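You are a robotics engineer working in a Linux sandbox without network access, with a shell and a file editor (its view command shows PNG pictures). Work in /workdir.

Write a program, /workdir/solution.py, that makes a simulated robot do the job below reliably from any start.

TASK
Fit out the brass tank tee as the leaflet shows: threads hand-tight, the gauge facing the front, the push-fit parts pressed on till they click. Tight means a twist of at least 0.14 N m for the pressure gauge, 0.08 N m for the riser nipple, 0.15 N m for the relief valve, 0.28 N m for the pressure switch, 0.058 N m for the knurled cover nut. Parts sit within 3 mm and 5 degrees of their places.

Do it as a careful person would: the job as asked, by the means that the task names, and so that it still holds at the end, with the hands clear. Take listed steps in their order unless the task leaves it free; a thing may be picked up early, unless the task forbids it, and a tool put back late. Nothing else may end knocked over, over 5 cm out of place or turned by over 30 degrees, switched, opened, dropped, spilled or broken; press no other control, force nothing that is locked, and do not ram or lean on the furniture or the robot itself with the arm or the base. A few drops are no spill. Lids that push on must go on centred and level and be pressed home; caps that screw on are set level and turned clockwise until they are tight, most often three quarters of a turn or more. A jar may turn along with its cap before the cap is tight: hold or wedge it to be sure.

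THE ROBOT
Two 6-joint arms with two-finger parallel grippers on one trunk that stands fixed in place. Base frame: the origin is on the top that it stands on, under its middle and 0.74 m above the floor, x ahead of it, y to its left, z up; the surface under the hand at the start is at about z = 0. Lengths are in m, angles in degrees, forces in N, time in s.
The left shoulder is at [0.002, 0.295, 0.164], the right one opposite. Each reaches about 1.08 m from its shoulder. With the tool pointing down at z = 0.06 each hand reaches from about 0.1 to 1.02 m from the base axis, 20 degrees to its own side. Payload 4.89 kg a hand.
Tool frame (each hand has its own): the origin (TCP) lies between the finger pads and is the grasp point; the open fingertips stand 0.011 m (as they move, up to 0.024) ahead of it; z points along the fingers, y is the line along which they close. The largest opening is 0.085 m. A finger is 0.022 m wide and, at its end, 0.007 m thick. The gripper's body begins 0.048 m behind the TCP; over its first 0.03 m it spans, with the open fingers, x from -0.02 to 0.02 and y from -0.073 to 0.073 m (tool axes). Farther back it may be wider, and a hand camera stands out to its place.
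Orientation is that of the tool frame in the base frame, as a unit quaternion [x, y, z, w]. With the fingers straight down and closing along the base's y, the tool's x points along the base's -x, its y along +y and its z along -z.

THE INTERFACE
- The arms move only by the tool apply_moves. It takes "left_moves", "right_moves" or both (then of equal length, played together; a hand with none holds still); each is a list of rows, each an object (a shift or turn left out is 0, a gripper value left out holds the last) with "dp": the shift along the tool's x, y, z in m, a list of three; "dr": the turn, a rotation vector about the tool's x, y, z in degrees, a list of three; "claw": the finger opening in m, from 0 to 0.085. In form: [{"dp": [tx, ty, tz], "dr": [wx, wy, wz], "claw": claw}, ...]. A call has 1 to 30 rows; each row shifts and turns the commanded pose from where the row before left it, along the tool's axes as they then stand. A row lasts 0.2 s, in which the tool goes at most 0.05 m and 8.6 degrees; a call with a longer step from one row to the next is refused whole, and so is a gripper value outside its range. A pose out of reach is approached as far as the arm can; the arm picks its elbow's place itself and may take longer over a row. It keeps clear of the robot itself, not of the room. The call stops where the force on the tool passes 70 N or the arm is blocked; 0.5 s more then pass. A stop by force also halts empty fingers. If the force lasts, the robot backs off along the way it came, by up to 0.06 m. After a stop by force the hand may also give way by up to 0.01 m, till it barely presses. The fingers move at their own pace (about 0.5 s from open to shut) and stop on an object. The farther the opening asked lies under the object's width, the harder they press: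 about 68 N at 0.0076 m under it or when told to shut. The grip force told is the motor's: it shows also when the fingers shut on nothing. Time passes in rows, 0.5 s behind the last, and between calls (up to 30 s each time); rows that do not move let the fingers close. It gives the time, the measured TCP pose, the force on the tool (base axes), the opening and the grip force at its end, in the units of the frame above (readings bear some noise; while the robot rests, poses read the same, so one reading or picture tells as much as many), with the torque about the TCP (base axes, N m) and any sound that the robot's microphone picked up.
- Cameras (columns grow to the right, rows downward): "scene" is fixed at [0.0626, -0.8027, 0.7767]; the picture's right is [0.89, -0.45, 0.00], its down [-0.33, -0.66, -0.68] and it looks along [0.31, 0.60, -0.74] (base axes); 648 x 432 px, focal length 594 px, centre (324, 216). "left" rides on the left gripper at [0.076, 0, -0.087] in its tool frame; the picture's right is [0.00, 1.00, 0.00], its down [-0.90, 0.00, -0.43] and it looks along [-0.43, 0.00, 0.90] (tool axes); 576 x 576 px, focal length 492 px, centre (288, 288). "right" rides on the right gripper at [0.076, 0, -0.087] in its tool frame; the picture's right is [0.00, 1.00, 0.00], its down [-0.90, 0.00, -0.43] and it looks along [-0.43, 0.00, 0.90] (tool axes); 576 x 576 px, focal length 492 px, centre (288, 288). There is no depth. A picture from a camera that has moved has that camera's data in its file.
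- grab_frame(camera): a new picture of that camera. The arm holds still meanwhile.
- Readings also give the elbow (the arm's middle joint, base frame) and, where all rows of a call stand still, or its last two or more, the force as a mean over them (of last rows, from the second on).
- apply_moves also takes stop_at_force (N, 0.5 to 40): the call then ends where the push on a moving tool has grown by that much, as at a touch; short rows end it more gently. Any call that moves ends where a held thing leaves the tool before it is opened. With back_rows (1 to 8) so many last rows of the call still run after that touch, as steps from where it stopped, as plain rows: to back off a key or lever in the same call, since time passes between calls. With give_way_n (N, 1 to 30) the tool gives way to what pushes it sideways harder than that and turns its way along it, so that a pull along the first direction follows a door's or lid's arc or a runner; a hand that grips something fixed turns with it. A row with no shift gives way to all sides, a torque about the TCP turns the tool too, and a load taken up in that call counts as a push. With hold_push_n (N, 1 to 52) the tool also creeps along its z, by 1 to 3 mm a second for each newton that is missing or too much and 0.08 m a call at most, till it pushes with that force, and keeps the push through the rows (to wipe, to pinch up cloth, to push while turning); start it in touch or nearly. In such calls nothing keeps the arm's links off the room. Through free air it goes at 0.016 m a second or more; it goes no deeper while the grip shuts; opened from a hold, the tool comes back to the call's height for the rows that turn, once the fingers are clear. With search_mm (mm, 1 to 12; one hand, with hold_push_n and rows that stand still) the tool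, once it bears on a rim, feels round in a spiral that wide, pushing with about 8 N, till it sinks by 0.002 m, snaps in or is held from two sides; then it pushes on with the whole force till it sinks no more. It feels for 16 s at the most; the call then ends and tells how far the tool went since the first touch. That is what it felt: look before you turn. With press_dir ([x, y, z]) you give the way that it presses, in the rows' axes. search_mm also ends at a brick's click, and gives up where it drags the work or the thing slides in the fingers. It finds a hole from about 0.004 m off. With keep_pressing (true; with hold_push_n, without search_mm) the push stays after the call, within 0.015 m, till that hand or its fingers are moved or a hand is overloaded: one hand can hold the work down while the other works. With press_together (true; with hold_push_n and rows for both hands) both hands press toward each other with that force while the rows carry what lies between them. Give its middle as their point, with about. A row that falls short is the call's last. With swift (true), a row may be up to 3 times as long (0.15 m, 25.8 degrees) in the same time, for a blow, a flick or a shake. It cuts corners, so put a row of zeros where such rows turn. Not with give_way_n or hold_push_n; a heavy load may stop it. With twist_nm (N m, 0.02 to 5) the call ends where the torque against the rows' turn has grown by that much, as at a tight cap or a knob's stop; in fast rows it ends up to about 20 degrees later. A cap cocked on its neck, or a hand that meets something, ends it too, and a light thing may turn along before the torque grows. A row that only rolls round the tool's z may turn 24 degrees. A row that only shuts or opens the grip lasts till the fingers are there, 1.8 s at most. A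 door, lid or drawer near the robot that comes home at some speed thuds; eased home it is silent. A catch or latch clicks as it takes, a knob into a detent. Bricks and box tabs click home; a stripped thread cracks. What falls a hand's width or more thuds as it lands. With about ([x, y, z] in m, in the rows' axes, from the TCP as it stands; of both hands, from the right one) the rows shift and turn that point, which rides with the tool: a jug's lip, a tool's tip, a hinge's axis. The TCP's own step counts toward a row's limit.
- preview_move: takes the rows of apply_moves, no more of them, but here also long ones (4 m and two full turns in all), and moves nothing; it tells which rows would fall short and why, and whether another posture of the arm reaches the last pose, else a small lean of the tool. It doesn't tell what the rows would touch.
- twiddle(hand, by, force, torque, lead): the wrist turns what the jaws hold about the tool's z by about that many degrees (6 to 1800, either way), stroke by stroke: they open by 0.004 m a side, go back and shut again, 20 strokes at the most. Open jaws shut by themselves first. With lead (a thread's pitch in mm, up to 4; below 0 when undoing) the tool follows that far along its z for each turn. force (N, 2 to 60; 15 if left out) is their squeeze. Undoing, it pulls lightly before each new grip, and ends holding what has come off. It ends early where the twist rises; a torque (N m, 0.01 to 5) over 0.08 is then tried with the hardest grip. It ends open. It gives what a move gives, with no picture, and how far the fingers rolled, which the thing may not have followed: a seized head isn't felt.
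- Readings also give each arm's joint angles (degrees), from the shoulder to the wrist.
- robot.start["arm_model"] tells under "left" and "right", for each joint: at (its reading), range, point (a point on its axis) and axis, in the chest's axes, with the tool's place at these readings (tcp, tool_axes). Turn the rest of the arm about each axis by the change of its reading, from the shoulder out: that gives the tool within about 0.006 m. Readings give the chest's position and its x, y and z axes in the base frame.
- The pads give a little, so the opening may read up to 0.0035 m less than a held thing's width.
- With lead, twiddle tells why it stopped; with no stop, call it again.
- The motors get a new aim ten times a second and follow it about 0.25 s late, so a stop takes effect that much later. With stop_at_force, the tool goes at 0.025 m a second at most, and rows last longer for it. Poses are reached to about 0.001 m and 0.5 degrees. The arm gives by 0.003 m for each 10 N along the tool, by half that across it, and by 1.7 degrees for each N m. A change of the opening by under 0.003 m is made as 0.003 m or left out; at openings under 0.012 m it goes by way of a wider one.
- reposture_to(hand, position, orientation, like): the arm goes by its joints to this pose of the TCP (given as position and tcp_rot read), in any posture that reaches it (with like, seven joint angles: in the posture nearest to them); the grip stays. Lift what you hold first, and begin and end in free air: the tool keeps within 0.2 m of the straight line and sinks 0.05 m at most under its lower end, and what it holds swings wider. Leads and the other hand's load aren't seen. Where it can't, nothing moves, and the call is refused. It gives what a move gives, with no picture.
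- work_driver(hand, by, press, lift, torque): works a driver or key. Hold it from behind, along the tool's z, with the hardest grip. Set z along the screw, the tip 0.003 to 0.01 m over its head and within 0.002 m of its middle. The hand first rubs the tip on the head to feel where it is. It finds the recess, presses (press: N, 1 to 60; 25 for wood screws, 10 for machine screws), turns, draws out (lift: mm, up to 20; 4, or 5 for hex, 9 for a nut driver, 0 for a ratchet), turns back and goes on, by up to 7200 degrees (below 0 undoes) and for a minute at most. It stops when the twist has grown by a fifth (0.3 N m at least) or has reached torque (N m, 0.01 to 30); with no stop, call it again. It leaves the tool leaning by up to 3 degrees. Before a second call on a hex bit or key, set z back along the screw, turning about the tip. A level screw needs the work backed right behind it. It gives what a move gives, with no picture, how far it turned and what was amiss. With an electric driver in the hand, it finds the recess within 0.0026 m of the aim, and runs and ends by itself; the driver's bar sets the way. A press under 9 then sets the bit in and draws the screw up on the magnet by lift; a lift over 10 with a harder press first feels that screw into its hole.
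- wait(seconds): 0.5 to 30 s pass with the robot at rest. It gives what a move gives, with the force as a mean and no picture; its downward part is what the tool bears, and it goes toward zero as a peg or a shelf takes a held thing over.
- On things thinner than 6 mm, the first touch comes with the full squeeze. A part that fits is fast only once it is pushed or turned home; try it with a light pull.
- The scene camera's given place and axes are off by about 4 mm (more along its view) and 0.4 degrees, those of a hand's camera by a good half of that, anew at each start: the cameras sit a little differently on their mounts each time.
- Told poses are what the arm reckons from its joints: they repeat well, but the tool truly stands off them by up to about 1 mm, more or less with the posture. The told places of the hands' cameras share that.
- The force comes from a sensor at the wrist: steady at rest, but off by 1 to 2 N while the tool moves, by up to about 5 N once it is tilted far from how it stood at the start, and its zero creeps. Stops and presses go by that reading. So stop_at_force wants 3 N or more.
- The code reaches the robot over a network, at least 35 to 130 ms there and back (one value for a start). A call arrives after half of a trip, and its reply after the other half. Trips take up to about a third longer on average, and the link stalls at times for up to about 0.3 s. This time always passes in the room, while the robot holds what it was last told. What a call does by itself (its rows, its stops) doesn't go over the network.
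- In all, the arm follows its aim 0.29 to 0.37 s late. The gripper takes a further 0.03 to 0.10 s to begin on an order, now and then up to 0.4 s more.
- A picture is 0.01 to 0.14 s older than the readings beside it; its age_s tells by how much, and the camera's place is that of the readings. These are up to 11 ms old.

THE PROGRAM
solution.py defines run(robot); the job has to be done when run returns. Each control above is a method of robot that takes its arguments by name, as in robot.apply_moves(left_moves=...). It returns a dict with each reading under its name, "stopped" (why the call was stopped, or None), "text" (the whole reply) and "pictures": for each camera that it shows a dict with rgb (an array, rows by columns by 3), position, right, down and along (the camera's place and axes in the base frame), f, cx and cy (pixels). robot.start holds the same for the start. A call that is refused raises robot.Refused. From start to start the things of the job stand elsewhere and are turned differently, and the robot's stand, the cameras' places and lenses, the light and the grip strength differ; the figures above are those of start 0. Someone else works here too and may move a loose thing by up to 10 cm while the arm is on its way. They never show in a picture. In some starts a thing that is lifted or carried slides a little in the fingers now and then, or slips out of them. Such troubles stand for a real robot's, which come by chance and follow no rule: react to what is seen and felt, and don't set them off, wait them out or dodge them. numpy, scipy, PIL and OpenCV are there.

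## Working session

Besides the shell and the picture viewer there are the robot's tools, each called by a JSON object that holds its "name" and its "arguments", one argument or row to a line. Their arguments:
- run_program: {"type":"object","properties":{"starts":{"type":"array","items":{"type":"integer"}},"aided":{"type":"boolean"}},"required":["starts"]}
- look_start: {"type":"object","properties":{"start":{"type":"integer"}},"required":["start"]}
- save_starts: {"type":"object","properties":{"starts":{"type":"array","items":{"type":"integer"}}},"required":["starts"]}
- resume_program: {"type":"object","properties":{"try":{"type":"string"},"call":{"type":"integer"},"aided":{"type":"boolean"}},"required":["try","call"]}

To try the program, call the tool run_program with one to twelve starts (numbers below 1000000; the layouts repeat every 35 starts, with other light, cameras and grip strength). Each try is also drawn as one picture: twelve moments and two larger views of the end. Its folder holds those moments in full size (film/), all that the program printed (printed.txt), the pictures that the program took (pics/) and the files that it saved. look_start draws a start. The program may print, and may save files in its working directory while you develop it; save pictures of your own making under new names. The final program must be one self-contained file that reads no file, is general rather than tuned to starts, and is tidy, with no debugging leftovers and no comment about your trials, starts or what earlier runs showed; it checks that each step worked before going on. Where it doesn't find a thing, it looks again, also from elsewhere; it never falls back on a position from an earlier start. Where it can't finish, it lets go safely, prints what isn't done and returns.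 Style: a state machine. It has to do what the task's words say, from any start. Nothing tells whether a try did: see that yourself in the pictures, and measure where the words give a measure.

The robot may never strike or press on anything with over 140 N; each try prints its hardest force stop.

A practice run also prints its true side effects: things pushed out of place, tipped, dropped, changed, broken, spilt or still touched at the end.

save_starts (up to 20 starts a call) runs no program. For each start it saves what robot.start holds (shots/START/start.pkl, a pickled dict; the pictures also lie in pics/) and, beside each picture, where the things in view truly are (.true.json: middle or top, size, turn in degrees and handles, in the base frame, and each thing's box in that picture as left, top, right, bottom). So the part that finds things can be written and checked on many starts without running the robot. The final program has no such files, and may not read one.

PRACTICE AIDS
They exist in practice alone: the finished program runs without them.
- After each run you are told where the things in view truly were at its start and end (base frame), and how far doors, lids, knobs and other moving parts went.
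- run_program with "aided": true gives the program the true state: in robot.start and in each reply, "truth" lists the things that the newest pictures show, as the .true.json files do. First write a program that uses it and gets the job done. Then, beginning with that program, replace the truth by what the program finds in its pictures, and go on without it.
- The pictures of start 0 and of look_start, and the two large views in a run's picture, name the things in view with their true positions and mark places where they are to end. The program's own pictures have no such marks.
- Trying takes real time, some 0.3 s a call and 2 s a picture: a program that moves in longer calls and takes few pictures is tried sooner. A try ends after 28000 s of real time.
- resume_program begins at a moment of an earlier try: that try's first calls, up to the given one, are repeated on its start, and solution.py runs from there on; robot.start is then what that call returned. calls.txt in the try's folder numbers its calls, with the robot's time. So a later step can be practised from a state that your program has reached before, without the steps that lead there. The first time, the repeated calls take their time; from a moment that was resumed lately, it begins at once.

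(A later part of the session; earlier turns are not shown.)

View /workdir/viz/m0.png

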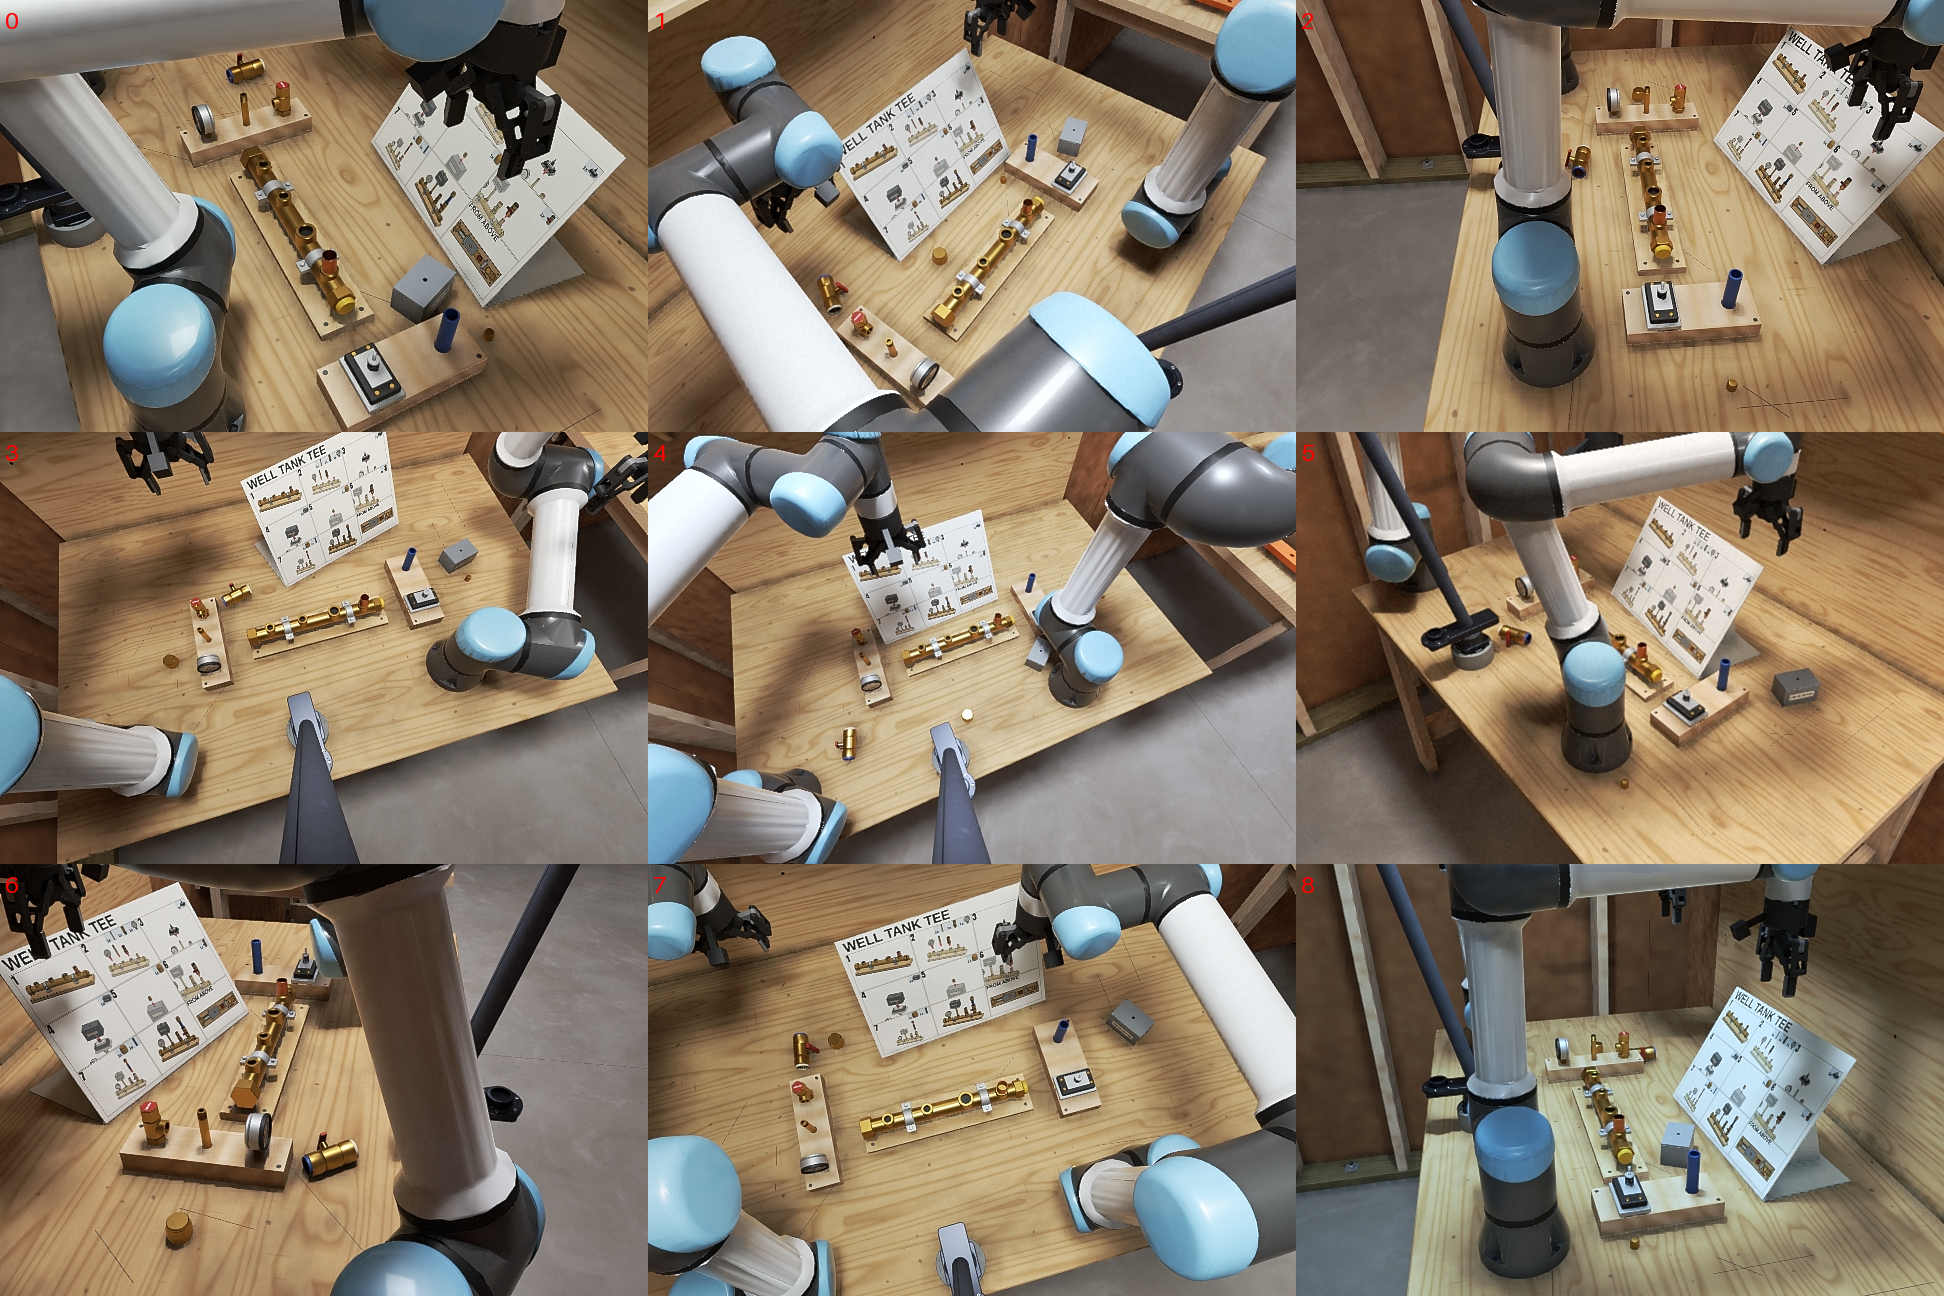

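```bash
cd /workdir; cat > dev/lib0.py <<'E'
import numpy as np, pickle, json
from scipy.spatial.transform import Rotation as Rot
from PIL import Image
np.set_printoptions(precision=4, suppress=True, linewidth=160)
DOWN = np.array([[-1.,0,0],[0,1,0],[0,0,-1]])
def rz(a): return Rot.from_euler('z',a,degrees=True).as_matrix()
def ry(a): return Rot.from_euler('y',a,degrees=True).as_matrix()
def rx(a): return Rot.from_euler('x',a,degrees=True).as_matrix()
CAM_P=np.array([0.076,0,-0.087]); CAM_A=np.array([-0.4312,0,0.9023])
class Bot:
    def __init__(s, robot):
        s.r=robot; s.last=robot.start; s.n=0
    def pose(s,h):
        return np.array(s.last[h+'_position']), Rot.from_quat(s.last[h+'_tcp_rot']).as_matrix()
    def call(s,name,**k):
        r=getattr(s.r,name)(**k)
        if 'left_position' in r: s.last=r
        return r
    def rows(s,h,way,step=0.045,ang=8.0,claw=None):
        p,R=s.pose(h); out=[]
        for q,Q in way:
            q=np.array(q,float); Q=R if Q is None else Q
            w=Rot.from_matrix(R.T@Q).as_rotvec(degrees=True)
            n=max(1,int(np.ceil(max(np.linalg.norm(q-p)/step,np.linalg.norm(w)/ang))))
            d=(q-p)/n; dR=Rot.from_rotvec(w/n,degrees=True).as_matrix()
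            for i in range(n):
                row={'dp':(R.T@d).tolist(),'dr':(w/n).tolist()}
                if claw is not None: row['claw']=claw
                out.append(row); R=R@dR
            p=q
        return out
    def go(s,h,p,R=None,step=0.045,ang=8.0,claw=None,**k):
        rows=s.rows(h,[(p,R)],step,ang,claw)
        for i in range(0,len(rows),30):
            r=s.call('apply_moves',**{h+'_moves':rows[i:i+30]},**k)
            if r['stopped']: print('STOP',r['stopped']); break
        q,Q=s.pose(h)
        e=np.linalg.norm(q-p)
        if e>0.002: print('short',h,p,q,r['text'][:300])
        return r
    def look(s,h,name,**extra):
        r=s.call('grab_frame',camera=h)
        pic=r['pictures'][h]
        pickle.dump(dict(pic,truth=r.get('truth'),last={k:v for k,v in s.last.items() if k!='pictures'},**extra),open(name+'.pkl','wb'))
        Image.fromarray(pic['rgb']).save(name+'.png')
        return pic
    def aim(s,h,target,R,dist):
        c=np.array(target)-dist*(R@CAM_A)
        return s.go(h,c-R@CAM_P,R)
E
cat > dev/e1.py <<'E'
def run(robot):
    b=Bot(robot)
    print(robot.start.get('truth'))
    yaw=-5
    c=np.array([0.635,-0.249,0.133])
    R=rz(yaw)@ry(-38)@DOWN
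    r=b.go('left',[0.4,0.3,0.35],DOWN); print(r['text'], r.keys(), list(r['pictures']))
    b.go('right',[0.33,-0.3,0.38],DOWN)
    c0=c+rz(yaw)@np.array([-0.03,0,0])
    b.aim('right',c0+[0,0,0.03],R,0.42); b.look('right','leaf_all')
    up=rz(yaw)@np.array([np.sin(np.radians(27)),0,np.cos(np.radians(27))]); lf=rz(yaw)@np.array([0,1,0])
    for i,v in enumerate([0.075,-0.01,-0.09]):
        for j,u in enumerate([0.135,0,-0.135]):
            RR=R if i<2 else rz(yaw)@ry(-25)@DOWN
            b.aim('right',c0+up*(v+0.015)+lf*u,RR,0.19); b.look('right',f'leaf_{i}{j}')
    b.go('right',[0.35,-0.35,0.3],DOWN)
    for j,y in enumerate([-0.33,-0.2,-0.08]):
        b.aim('right',[0.33,y,0.04],DOWN,0.25); b.look('right',f'tee_{j}')
    b.look('scene','sc')
E
cat dev/lib0.py dev/e1.py > solution.py
```

```text
(no output)
```

{"name": "run_program", "arguments": {
  "starts": [0],
  "aided": true
}}

```text
start 0: the program ran to its end; ended at 30 s after 30 calls; force stops 0; side effects: none; picture: runs/004_start0/film.png
truly, at the start (base frame, m): switch cover middle [0.445, -0.39, 0.026], turned 22.0 degrees; pressure gauge middle [0.266, 0.09, 0.067], turned -90.0 degrees; relief valve middle [0.423, 0.09, 0.067], turned -90.0 degrees; riser nipple middle [0.346, 0.09, 0.057], turned -90.0 degrees; pressure switch middle [0.296, -0.49, 0.064], turned -90.0 degrees; knurled cover nut middle [0.497, -0.492, 0.008], turned -83.0 degrees; push-fit ball valve middle [0.42, 0.299, 0.019], turned 95.0 degrees; blue pipe stub middle [0.411, -0.49, 0.061], turned -90.0 degrees; leaflet middle [0.635, -0.249, 0.133], turned -95.0 degrees
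truly, at the end (base frame, m): switch cover middle [0.445, -0.39, 0.026], turned 22.0 degrees; pressure gauge middle [0.266, 0.09, 0.067], turned -90.0 degrees; relief valve middle [0.423, 0.09, 0.067], turned -90.0 degrees; riser nipple middle [0.346, 0.09, 0.057], turned -90.0 degrees; pressure switch middle [0.296, -0.49, 0.064], turned -90.0 degrees; knurled cover nut middle [0.497, -0.492, 0.008], turned -83.0 degrees; blue pipe stub middle [0.411, -0.49, 0.061], turned -90.0 degrees; push-fit end cap middle [0.136, -0.108, 0.016], turned 101.0 degrees; leaflet middle [0.635, -0.249, 0.133], turned -95.0 degrees
witch cover', 'centre': [0.445, -0.39, 0.026], 'size': [0.086, 0.056, 0.052], 'yaw': 22.0, 'tilt': 0, 'foot_top_z': [0.0, 0.052]}, {'name': 'pressure gauge', 'centre': [0.266, 0.09, 0.067], 'size': [0.054, 0.023, 0.076], 'yaw': -90.0, 'tilt': 0, 'foot_top_z': [0.029, 0.105]}, {'name': 'relief valve', 'centre': [0.423, 0.09, 0.067], 'size': [0.027, 0.037, 0.075], 'yaw': -90.0, 'tilt': 0, 'foot_top_z': [0.029, 0.104]}, {'name': 'riser nipple', 'centre': [0.346, 0.09, 0.057], 'size': [0.014, 0.014, 0.102], 'yaw': -90.0, 'tilt': 0, 'foot_top_z': [0.006, 0.108]}, {'name': 'pressure switch', 'centre': [0.296, -0.49, 0.064], 'size': [0.086, 0.056, 0.088], 'yaw': -90.0, 'tilt': 0, 'foot_top_z': [0.02, 0.108]}, {'name': 'knurled cover nut', 'centre': [0.497, -0.492, 0.008], 'size': [0.016, 0.016, 0.016], 'yaw': -83.0, 'tilt': 0, 'foot_top_z': [0.0, 0.016]}, {'name': 'push-fit ball valve', 'centre': [0.42, 0.299, 0.019], 'size': [0.048, 0.052, 0.082], 'yaw': 95.0, 'tilt': 90, 'foot_top_z': [-0.011, 0.049]}, {'name': 'blue pipe stub', 'centre': [0.411, -0.49, 0.061], 'size': [0.022, 0.022, 0.11], 'yaw': -90.0, 'tilt': 0, 'foot_top_z': [0.006, 0.116]}, {'name': 'leaflet',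 'centre': [0.635, -0.249, 0.133], 'size': [0.42, 0.193, 0.265], 'yaw': -95.0, 'tilt': 0, 'foot_top_z': [0.0, 0.265]}]
t: 2.1
left_position: [0.3999, 0.299, 0.3496]
left_tcp_rot: [-0.001, 1.0, -0.002, 0.001]
left_ft_force: [-0.3, -0.2, 0.1]
left_moment: [0.06, -0.04, 0.01]
left_grip_width: 0.0851
left_grasp_force: 0.1
left_joint angles: [-2.4, -21.6, 0.0, 106.8, 85.3, 89.8, -2.3]
left_elbow: [-0.0959, 0.4069, 0.5591]
right_position: [0.4202, -0.4525, 0.3786]
right_tcp_rot: [0.0, 1.0, 0.0, 0.0]
right_ft_force: [0.0, 0.5, -0.3]
right_moment: [-0.08, 0.0, 0.01]
right_grip_width: 0.0851
right_grasp_force: 0.0
right_joint angles: [-26.9, -20.9, 0.0, 102.1, 81.2, 90.0, -27.0]
right_elbow: [-0.0721, -0.345, 0.561]
left joints allow a turn about the tool's z of: [170.0, -170.0]
chest position: [-0.0001, -0.0003, 0.164]
chest axes: [[1.0, 0.0001, 0.0], [-0.0001, 1.0, 0.0], [0.0, 0.0, 1.0]] dict_keys(['stopped', 'text', 't', 'left_position', 'left_tcp_rot', 'left_ft_force', 'left_moment', 'left_grip_width', 'left_grasp_force', 'left_joint angles', 'left_elbow', 'right_position', 'right_tcp_rot', 'right_ft_force', 'right_moment', 'right_grip_width', 'right_grasp_force', 'right_joint angles', 'right_elbow', "left joints allow a turn about the tool's z of", 'chest position', 'chest axes', 'truth', 'pictures']) []
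```

```bash
cd /workdir; ls runs/004_start0 runs/004_start0/*/ | head -80; cat runs/004_start0/calls.txt | head -40; cat > dev/mont.py <<'E'
import sys
from PIL import Image, ImageDraw
def mont(files,out,cols=3,scale=1.0,rot=False,crop=None):
    ims=[]
    for f in files:
        im=Image.open(f).convert('RGB')
        if crop: im=im.crop(crop)
        if rot: im=im.rotate(180)
        if scale!=1: im=im.resize((int(im.width*scale),int(im.height*scale)),Image.LANCZOS)
        ImageDraw.Draw(im).text((3,3),f[-28:],fill=(255,0,0),font_size=14)
        ims.append(im)
    w=max(i.width for i in ims);h=max(i.height for i in ims)
    W=Image.new('RGB',(w*min(cols,len(ims)),h*((len(ims)+cols-1)//cols)))
    for k,i in enumerate(ims): W.paste(i,(w*(k%cols),h*(k//cols)))
    W.save(out)
if __name__=='__main__':
    import argparse
    a=argparse.ArgumentParser(); a.add_argument('files',nargs='+'); a.add_argument('-o',default='viz/m.png'); a.add_argument('-c',type=int,default=3); a.add_argument('-s',type=float,default=1); a.add_argument('-r',action='store_true'); a.add_argument('--crop',type=int,nargs=4)
    a=a.parse_args(); mont(a.files,a.o,a.c,a.s,a.r,a.crop)
E
python3 dev/mont.py runs/004_start0/leaf_[012]*.png -r
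```

```text
runs/004_start0:
calls.txt
film
film.png
leaf_00.pkl
leaf_00.png
leaf_01.pkl
leaf_01.png
leaf_02.pkl
leaf_02.png
leaf_10.pkl
leaf_10.png
leaf_11.pkl
leaf_11.png
leaf_12.pkl
leaf_12.png
leaf_20.pkl
leaf_20.png
leaf_21.pkl
leaf_21.png
leaf_22.pkl
leaf_22.png
leaf_all.pkl
leaf_all.png
pics
printed.txt
sc.pkl
sc.png
solution.py
tee_0.pkl
tee_0.png
tee_1.pkl
tee_1.png
tee_2.pkl
tee_2.png

runs/004_start0/film/:
00_0s.png
01_5s.png
02_5s.png
03_11s.png
04_17s.png
05_17s.png
06_23s.png
07_23s.png
08_28s.png
09_30s.png
10_30s.png
11_30s.png

runs/004_start0/pics/:
000_left.json
000_left.png
000_right.json
000_right.png
000_scene.json
000_scene.png
005_right.json
005_right.png
007_right.json
007_right.png
009_right.json
009_right.png
012_right.json
012_right.png
014_right.json
014_right.png
016_right.json
016_right.png
019_right.json
019_right.png
021_right.json
021_right.png
023_right.json
023_right.png
026_right.json
026_right.png
029_right.json
029_right.png
032_right.json
1 2.1 s apply_moves
2 3.6 s apply_moves
3 5.4 s apply_moves
4 5.4 s grab_frame
5 7.7 s apply_moves
6 7.8 s grab_frame
7 9.5 s apply_moves
8 9.5 s grab_frame
9 11.0 s apply_moves
10 11.1 s grab_frame
11 13.4 s apply_moves
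12 13.4 s grab_frame
13 15.4 s apply_moves
14 15.4 s grab_frame
15 17.1 s apply_moves
16 17.1 s grab_frame
17 19.6 s apply_moves
18 19.6 s grab_frame
19 21.1 s apply_moves
20 21.2 s grab_frame
21 22.7 s apply_moves
22 22.7 s grab_frame
23 24.9 s apply_moves
24 26.2 s apply_moves
25 26.2 s grab_frame
26 27.7 s apply_moves
27 27.8 s grab_frame
28 29.3 s apply_moves
29 29.3 s grab_frame
30 29.6 s grab_frame
```

View /workdir/viz/m.png

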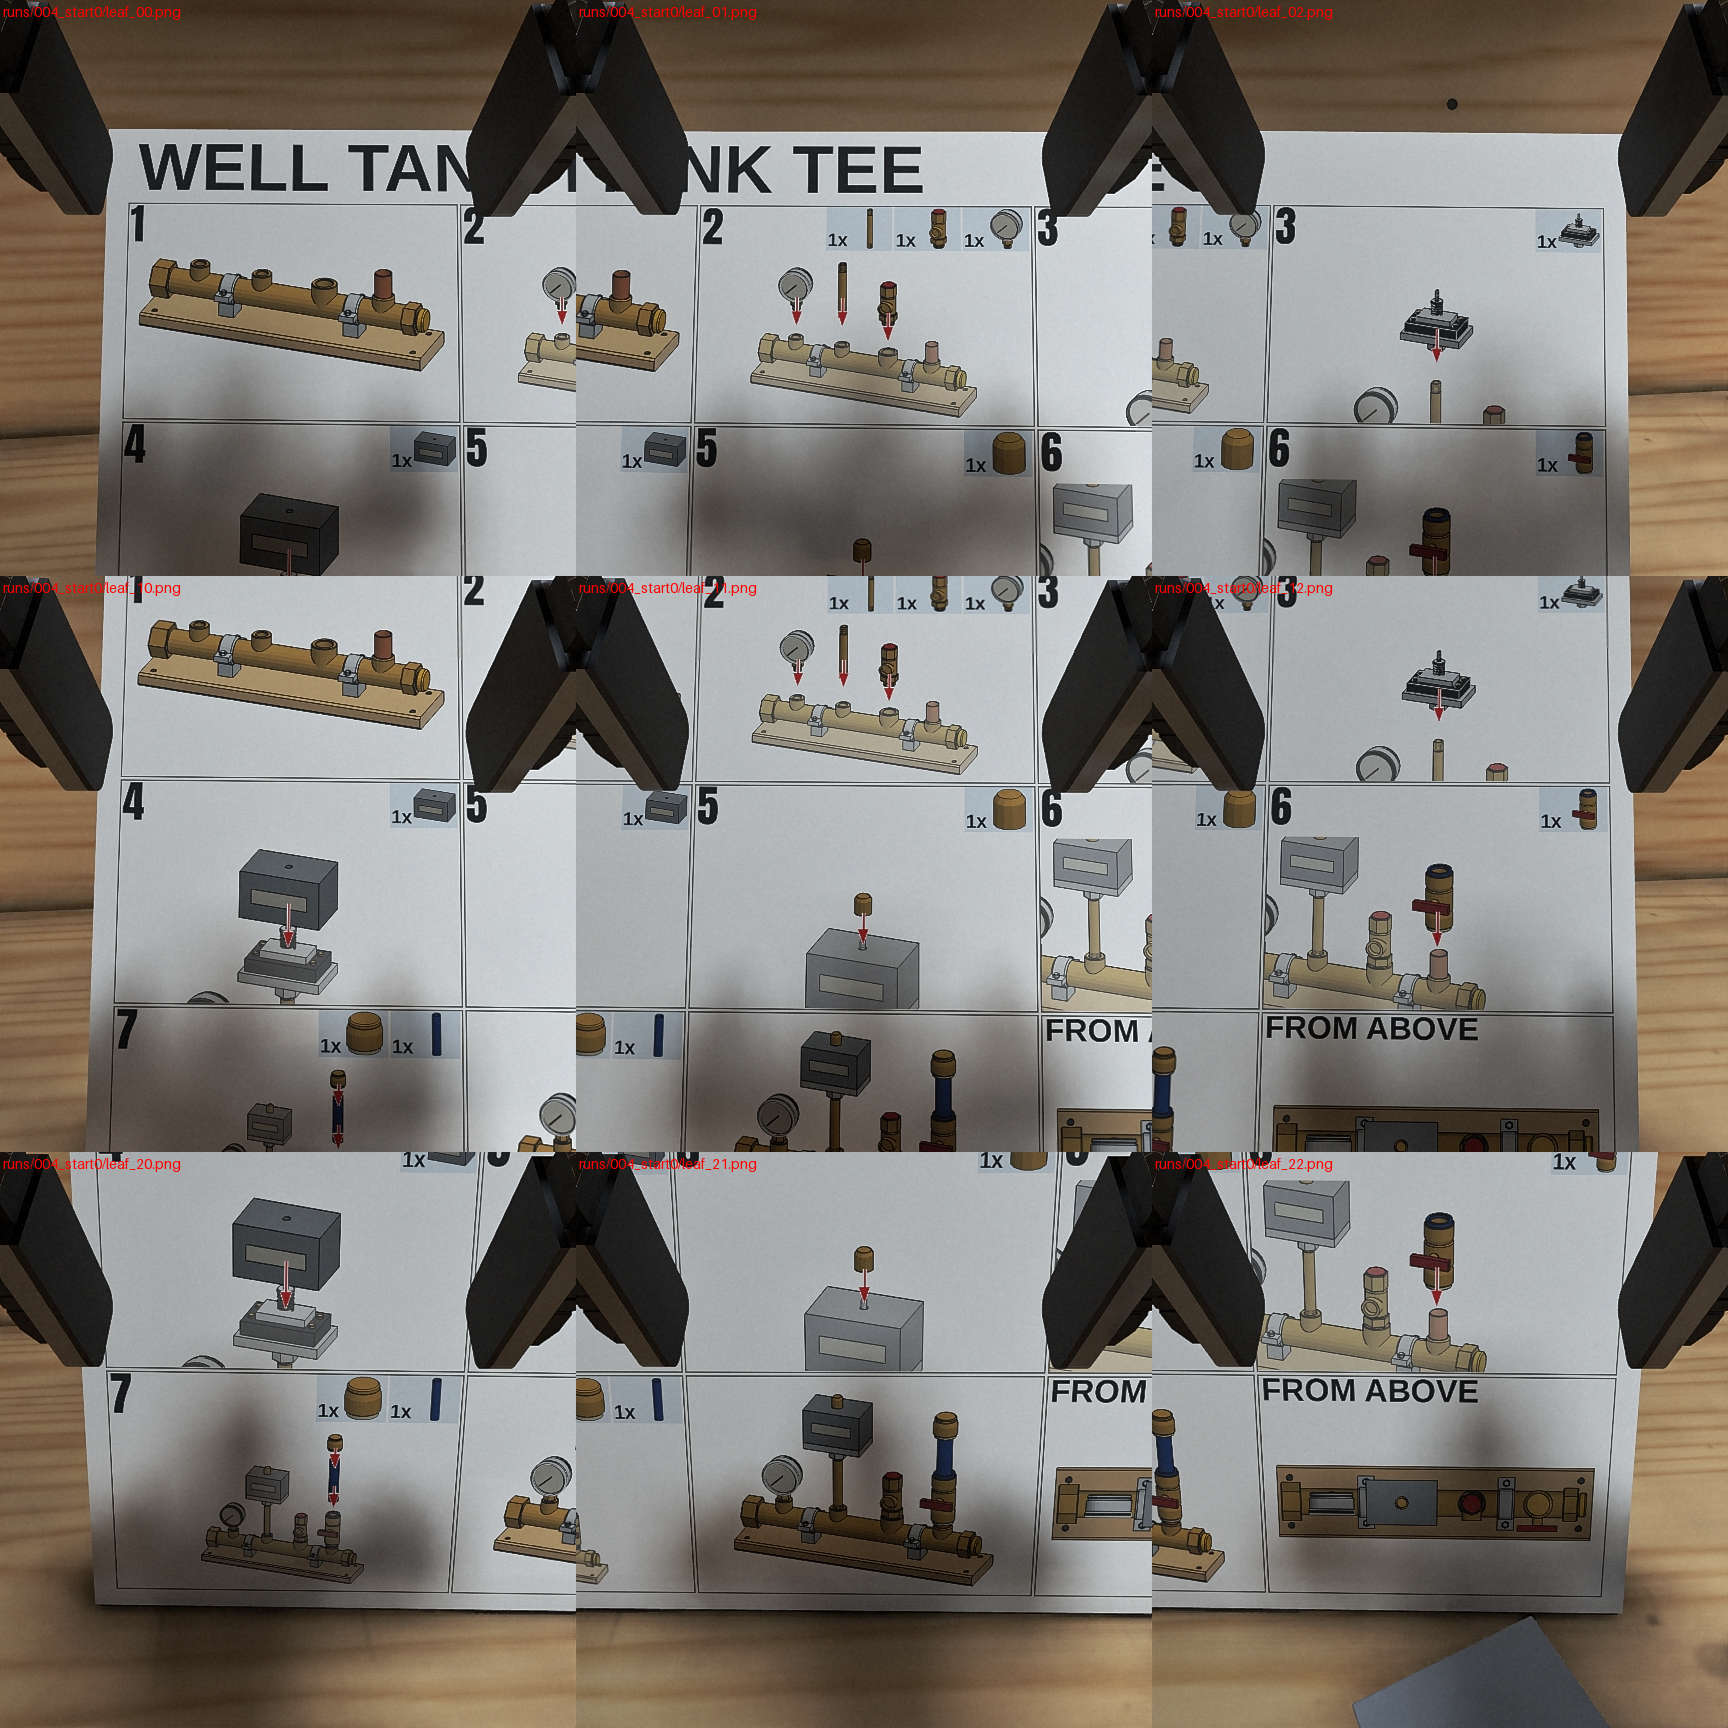

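```bash
cd /workdir; python3 - <<'E'
from PIL import Image
import numpy as np
d='runs/004_start0/'
def c(n,b,s=3,g=1.0):
    im=Image.open(d+n+'.png').rotate(180).crop(b); im=im.resize((im.width*s,im.height*s),Image.LANCZOS)
    return Image.fromarray((255*(np.array(im)/255.)**g).astype('uint8'))
W=Image.new('RGB',(1900,1400))
W.paste(c('leaf_21',(140,220,440,440),3,0.7),(0,0))
W.paste(c('leaf_22',(110,40,440,400),3,0.7),(900,0))
W.paste(c('leaf_20',(180,220,460,440),3,0.7),(0,680))
W.save('viz/m.png')
E
python3 dev/mont.py runs/004_start0/tee_*.png -r -o viz/m2.png -s 1.15
```

```text
(no output)
```

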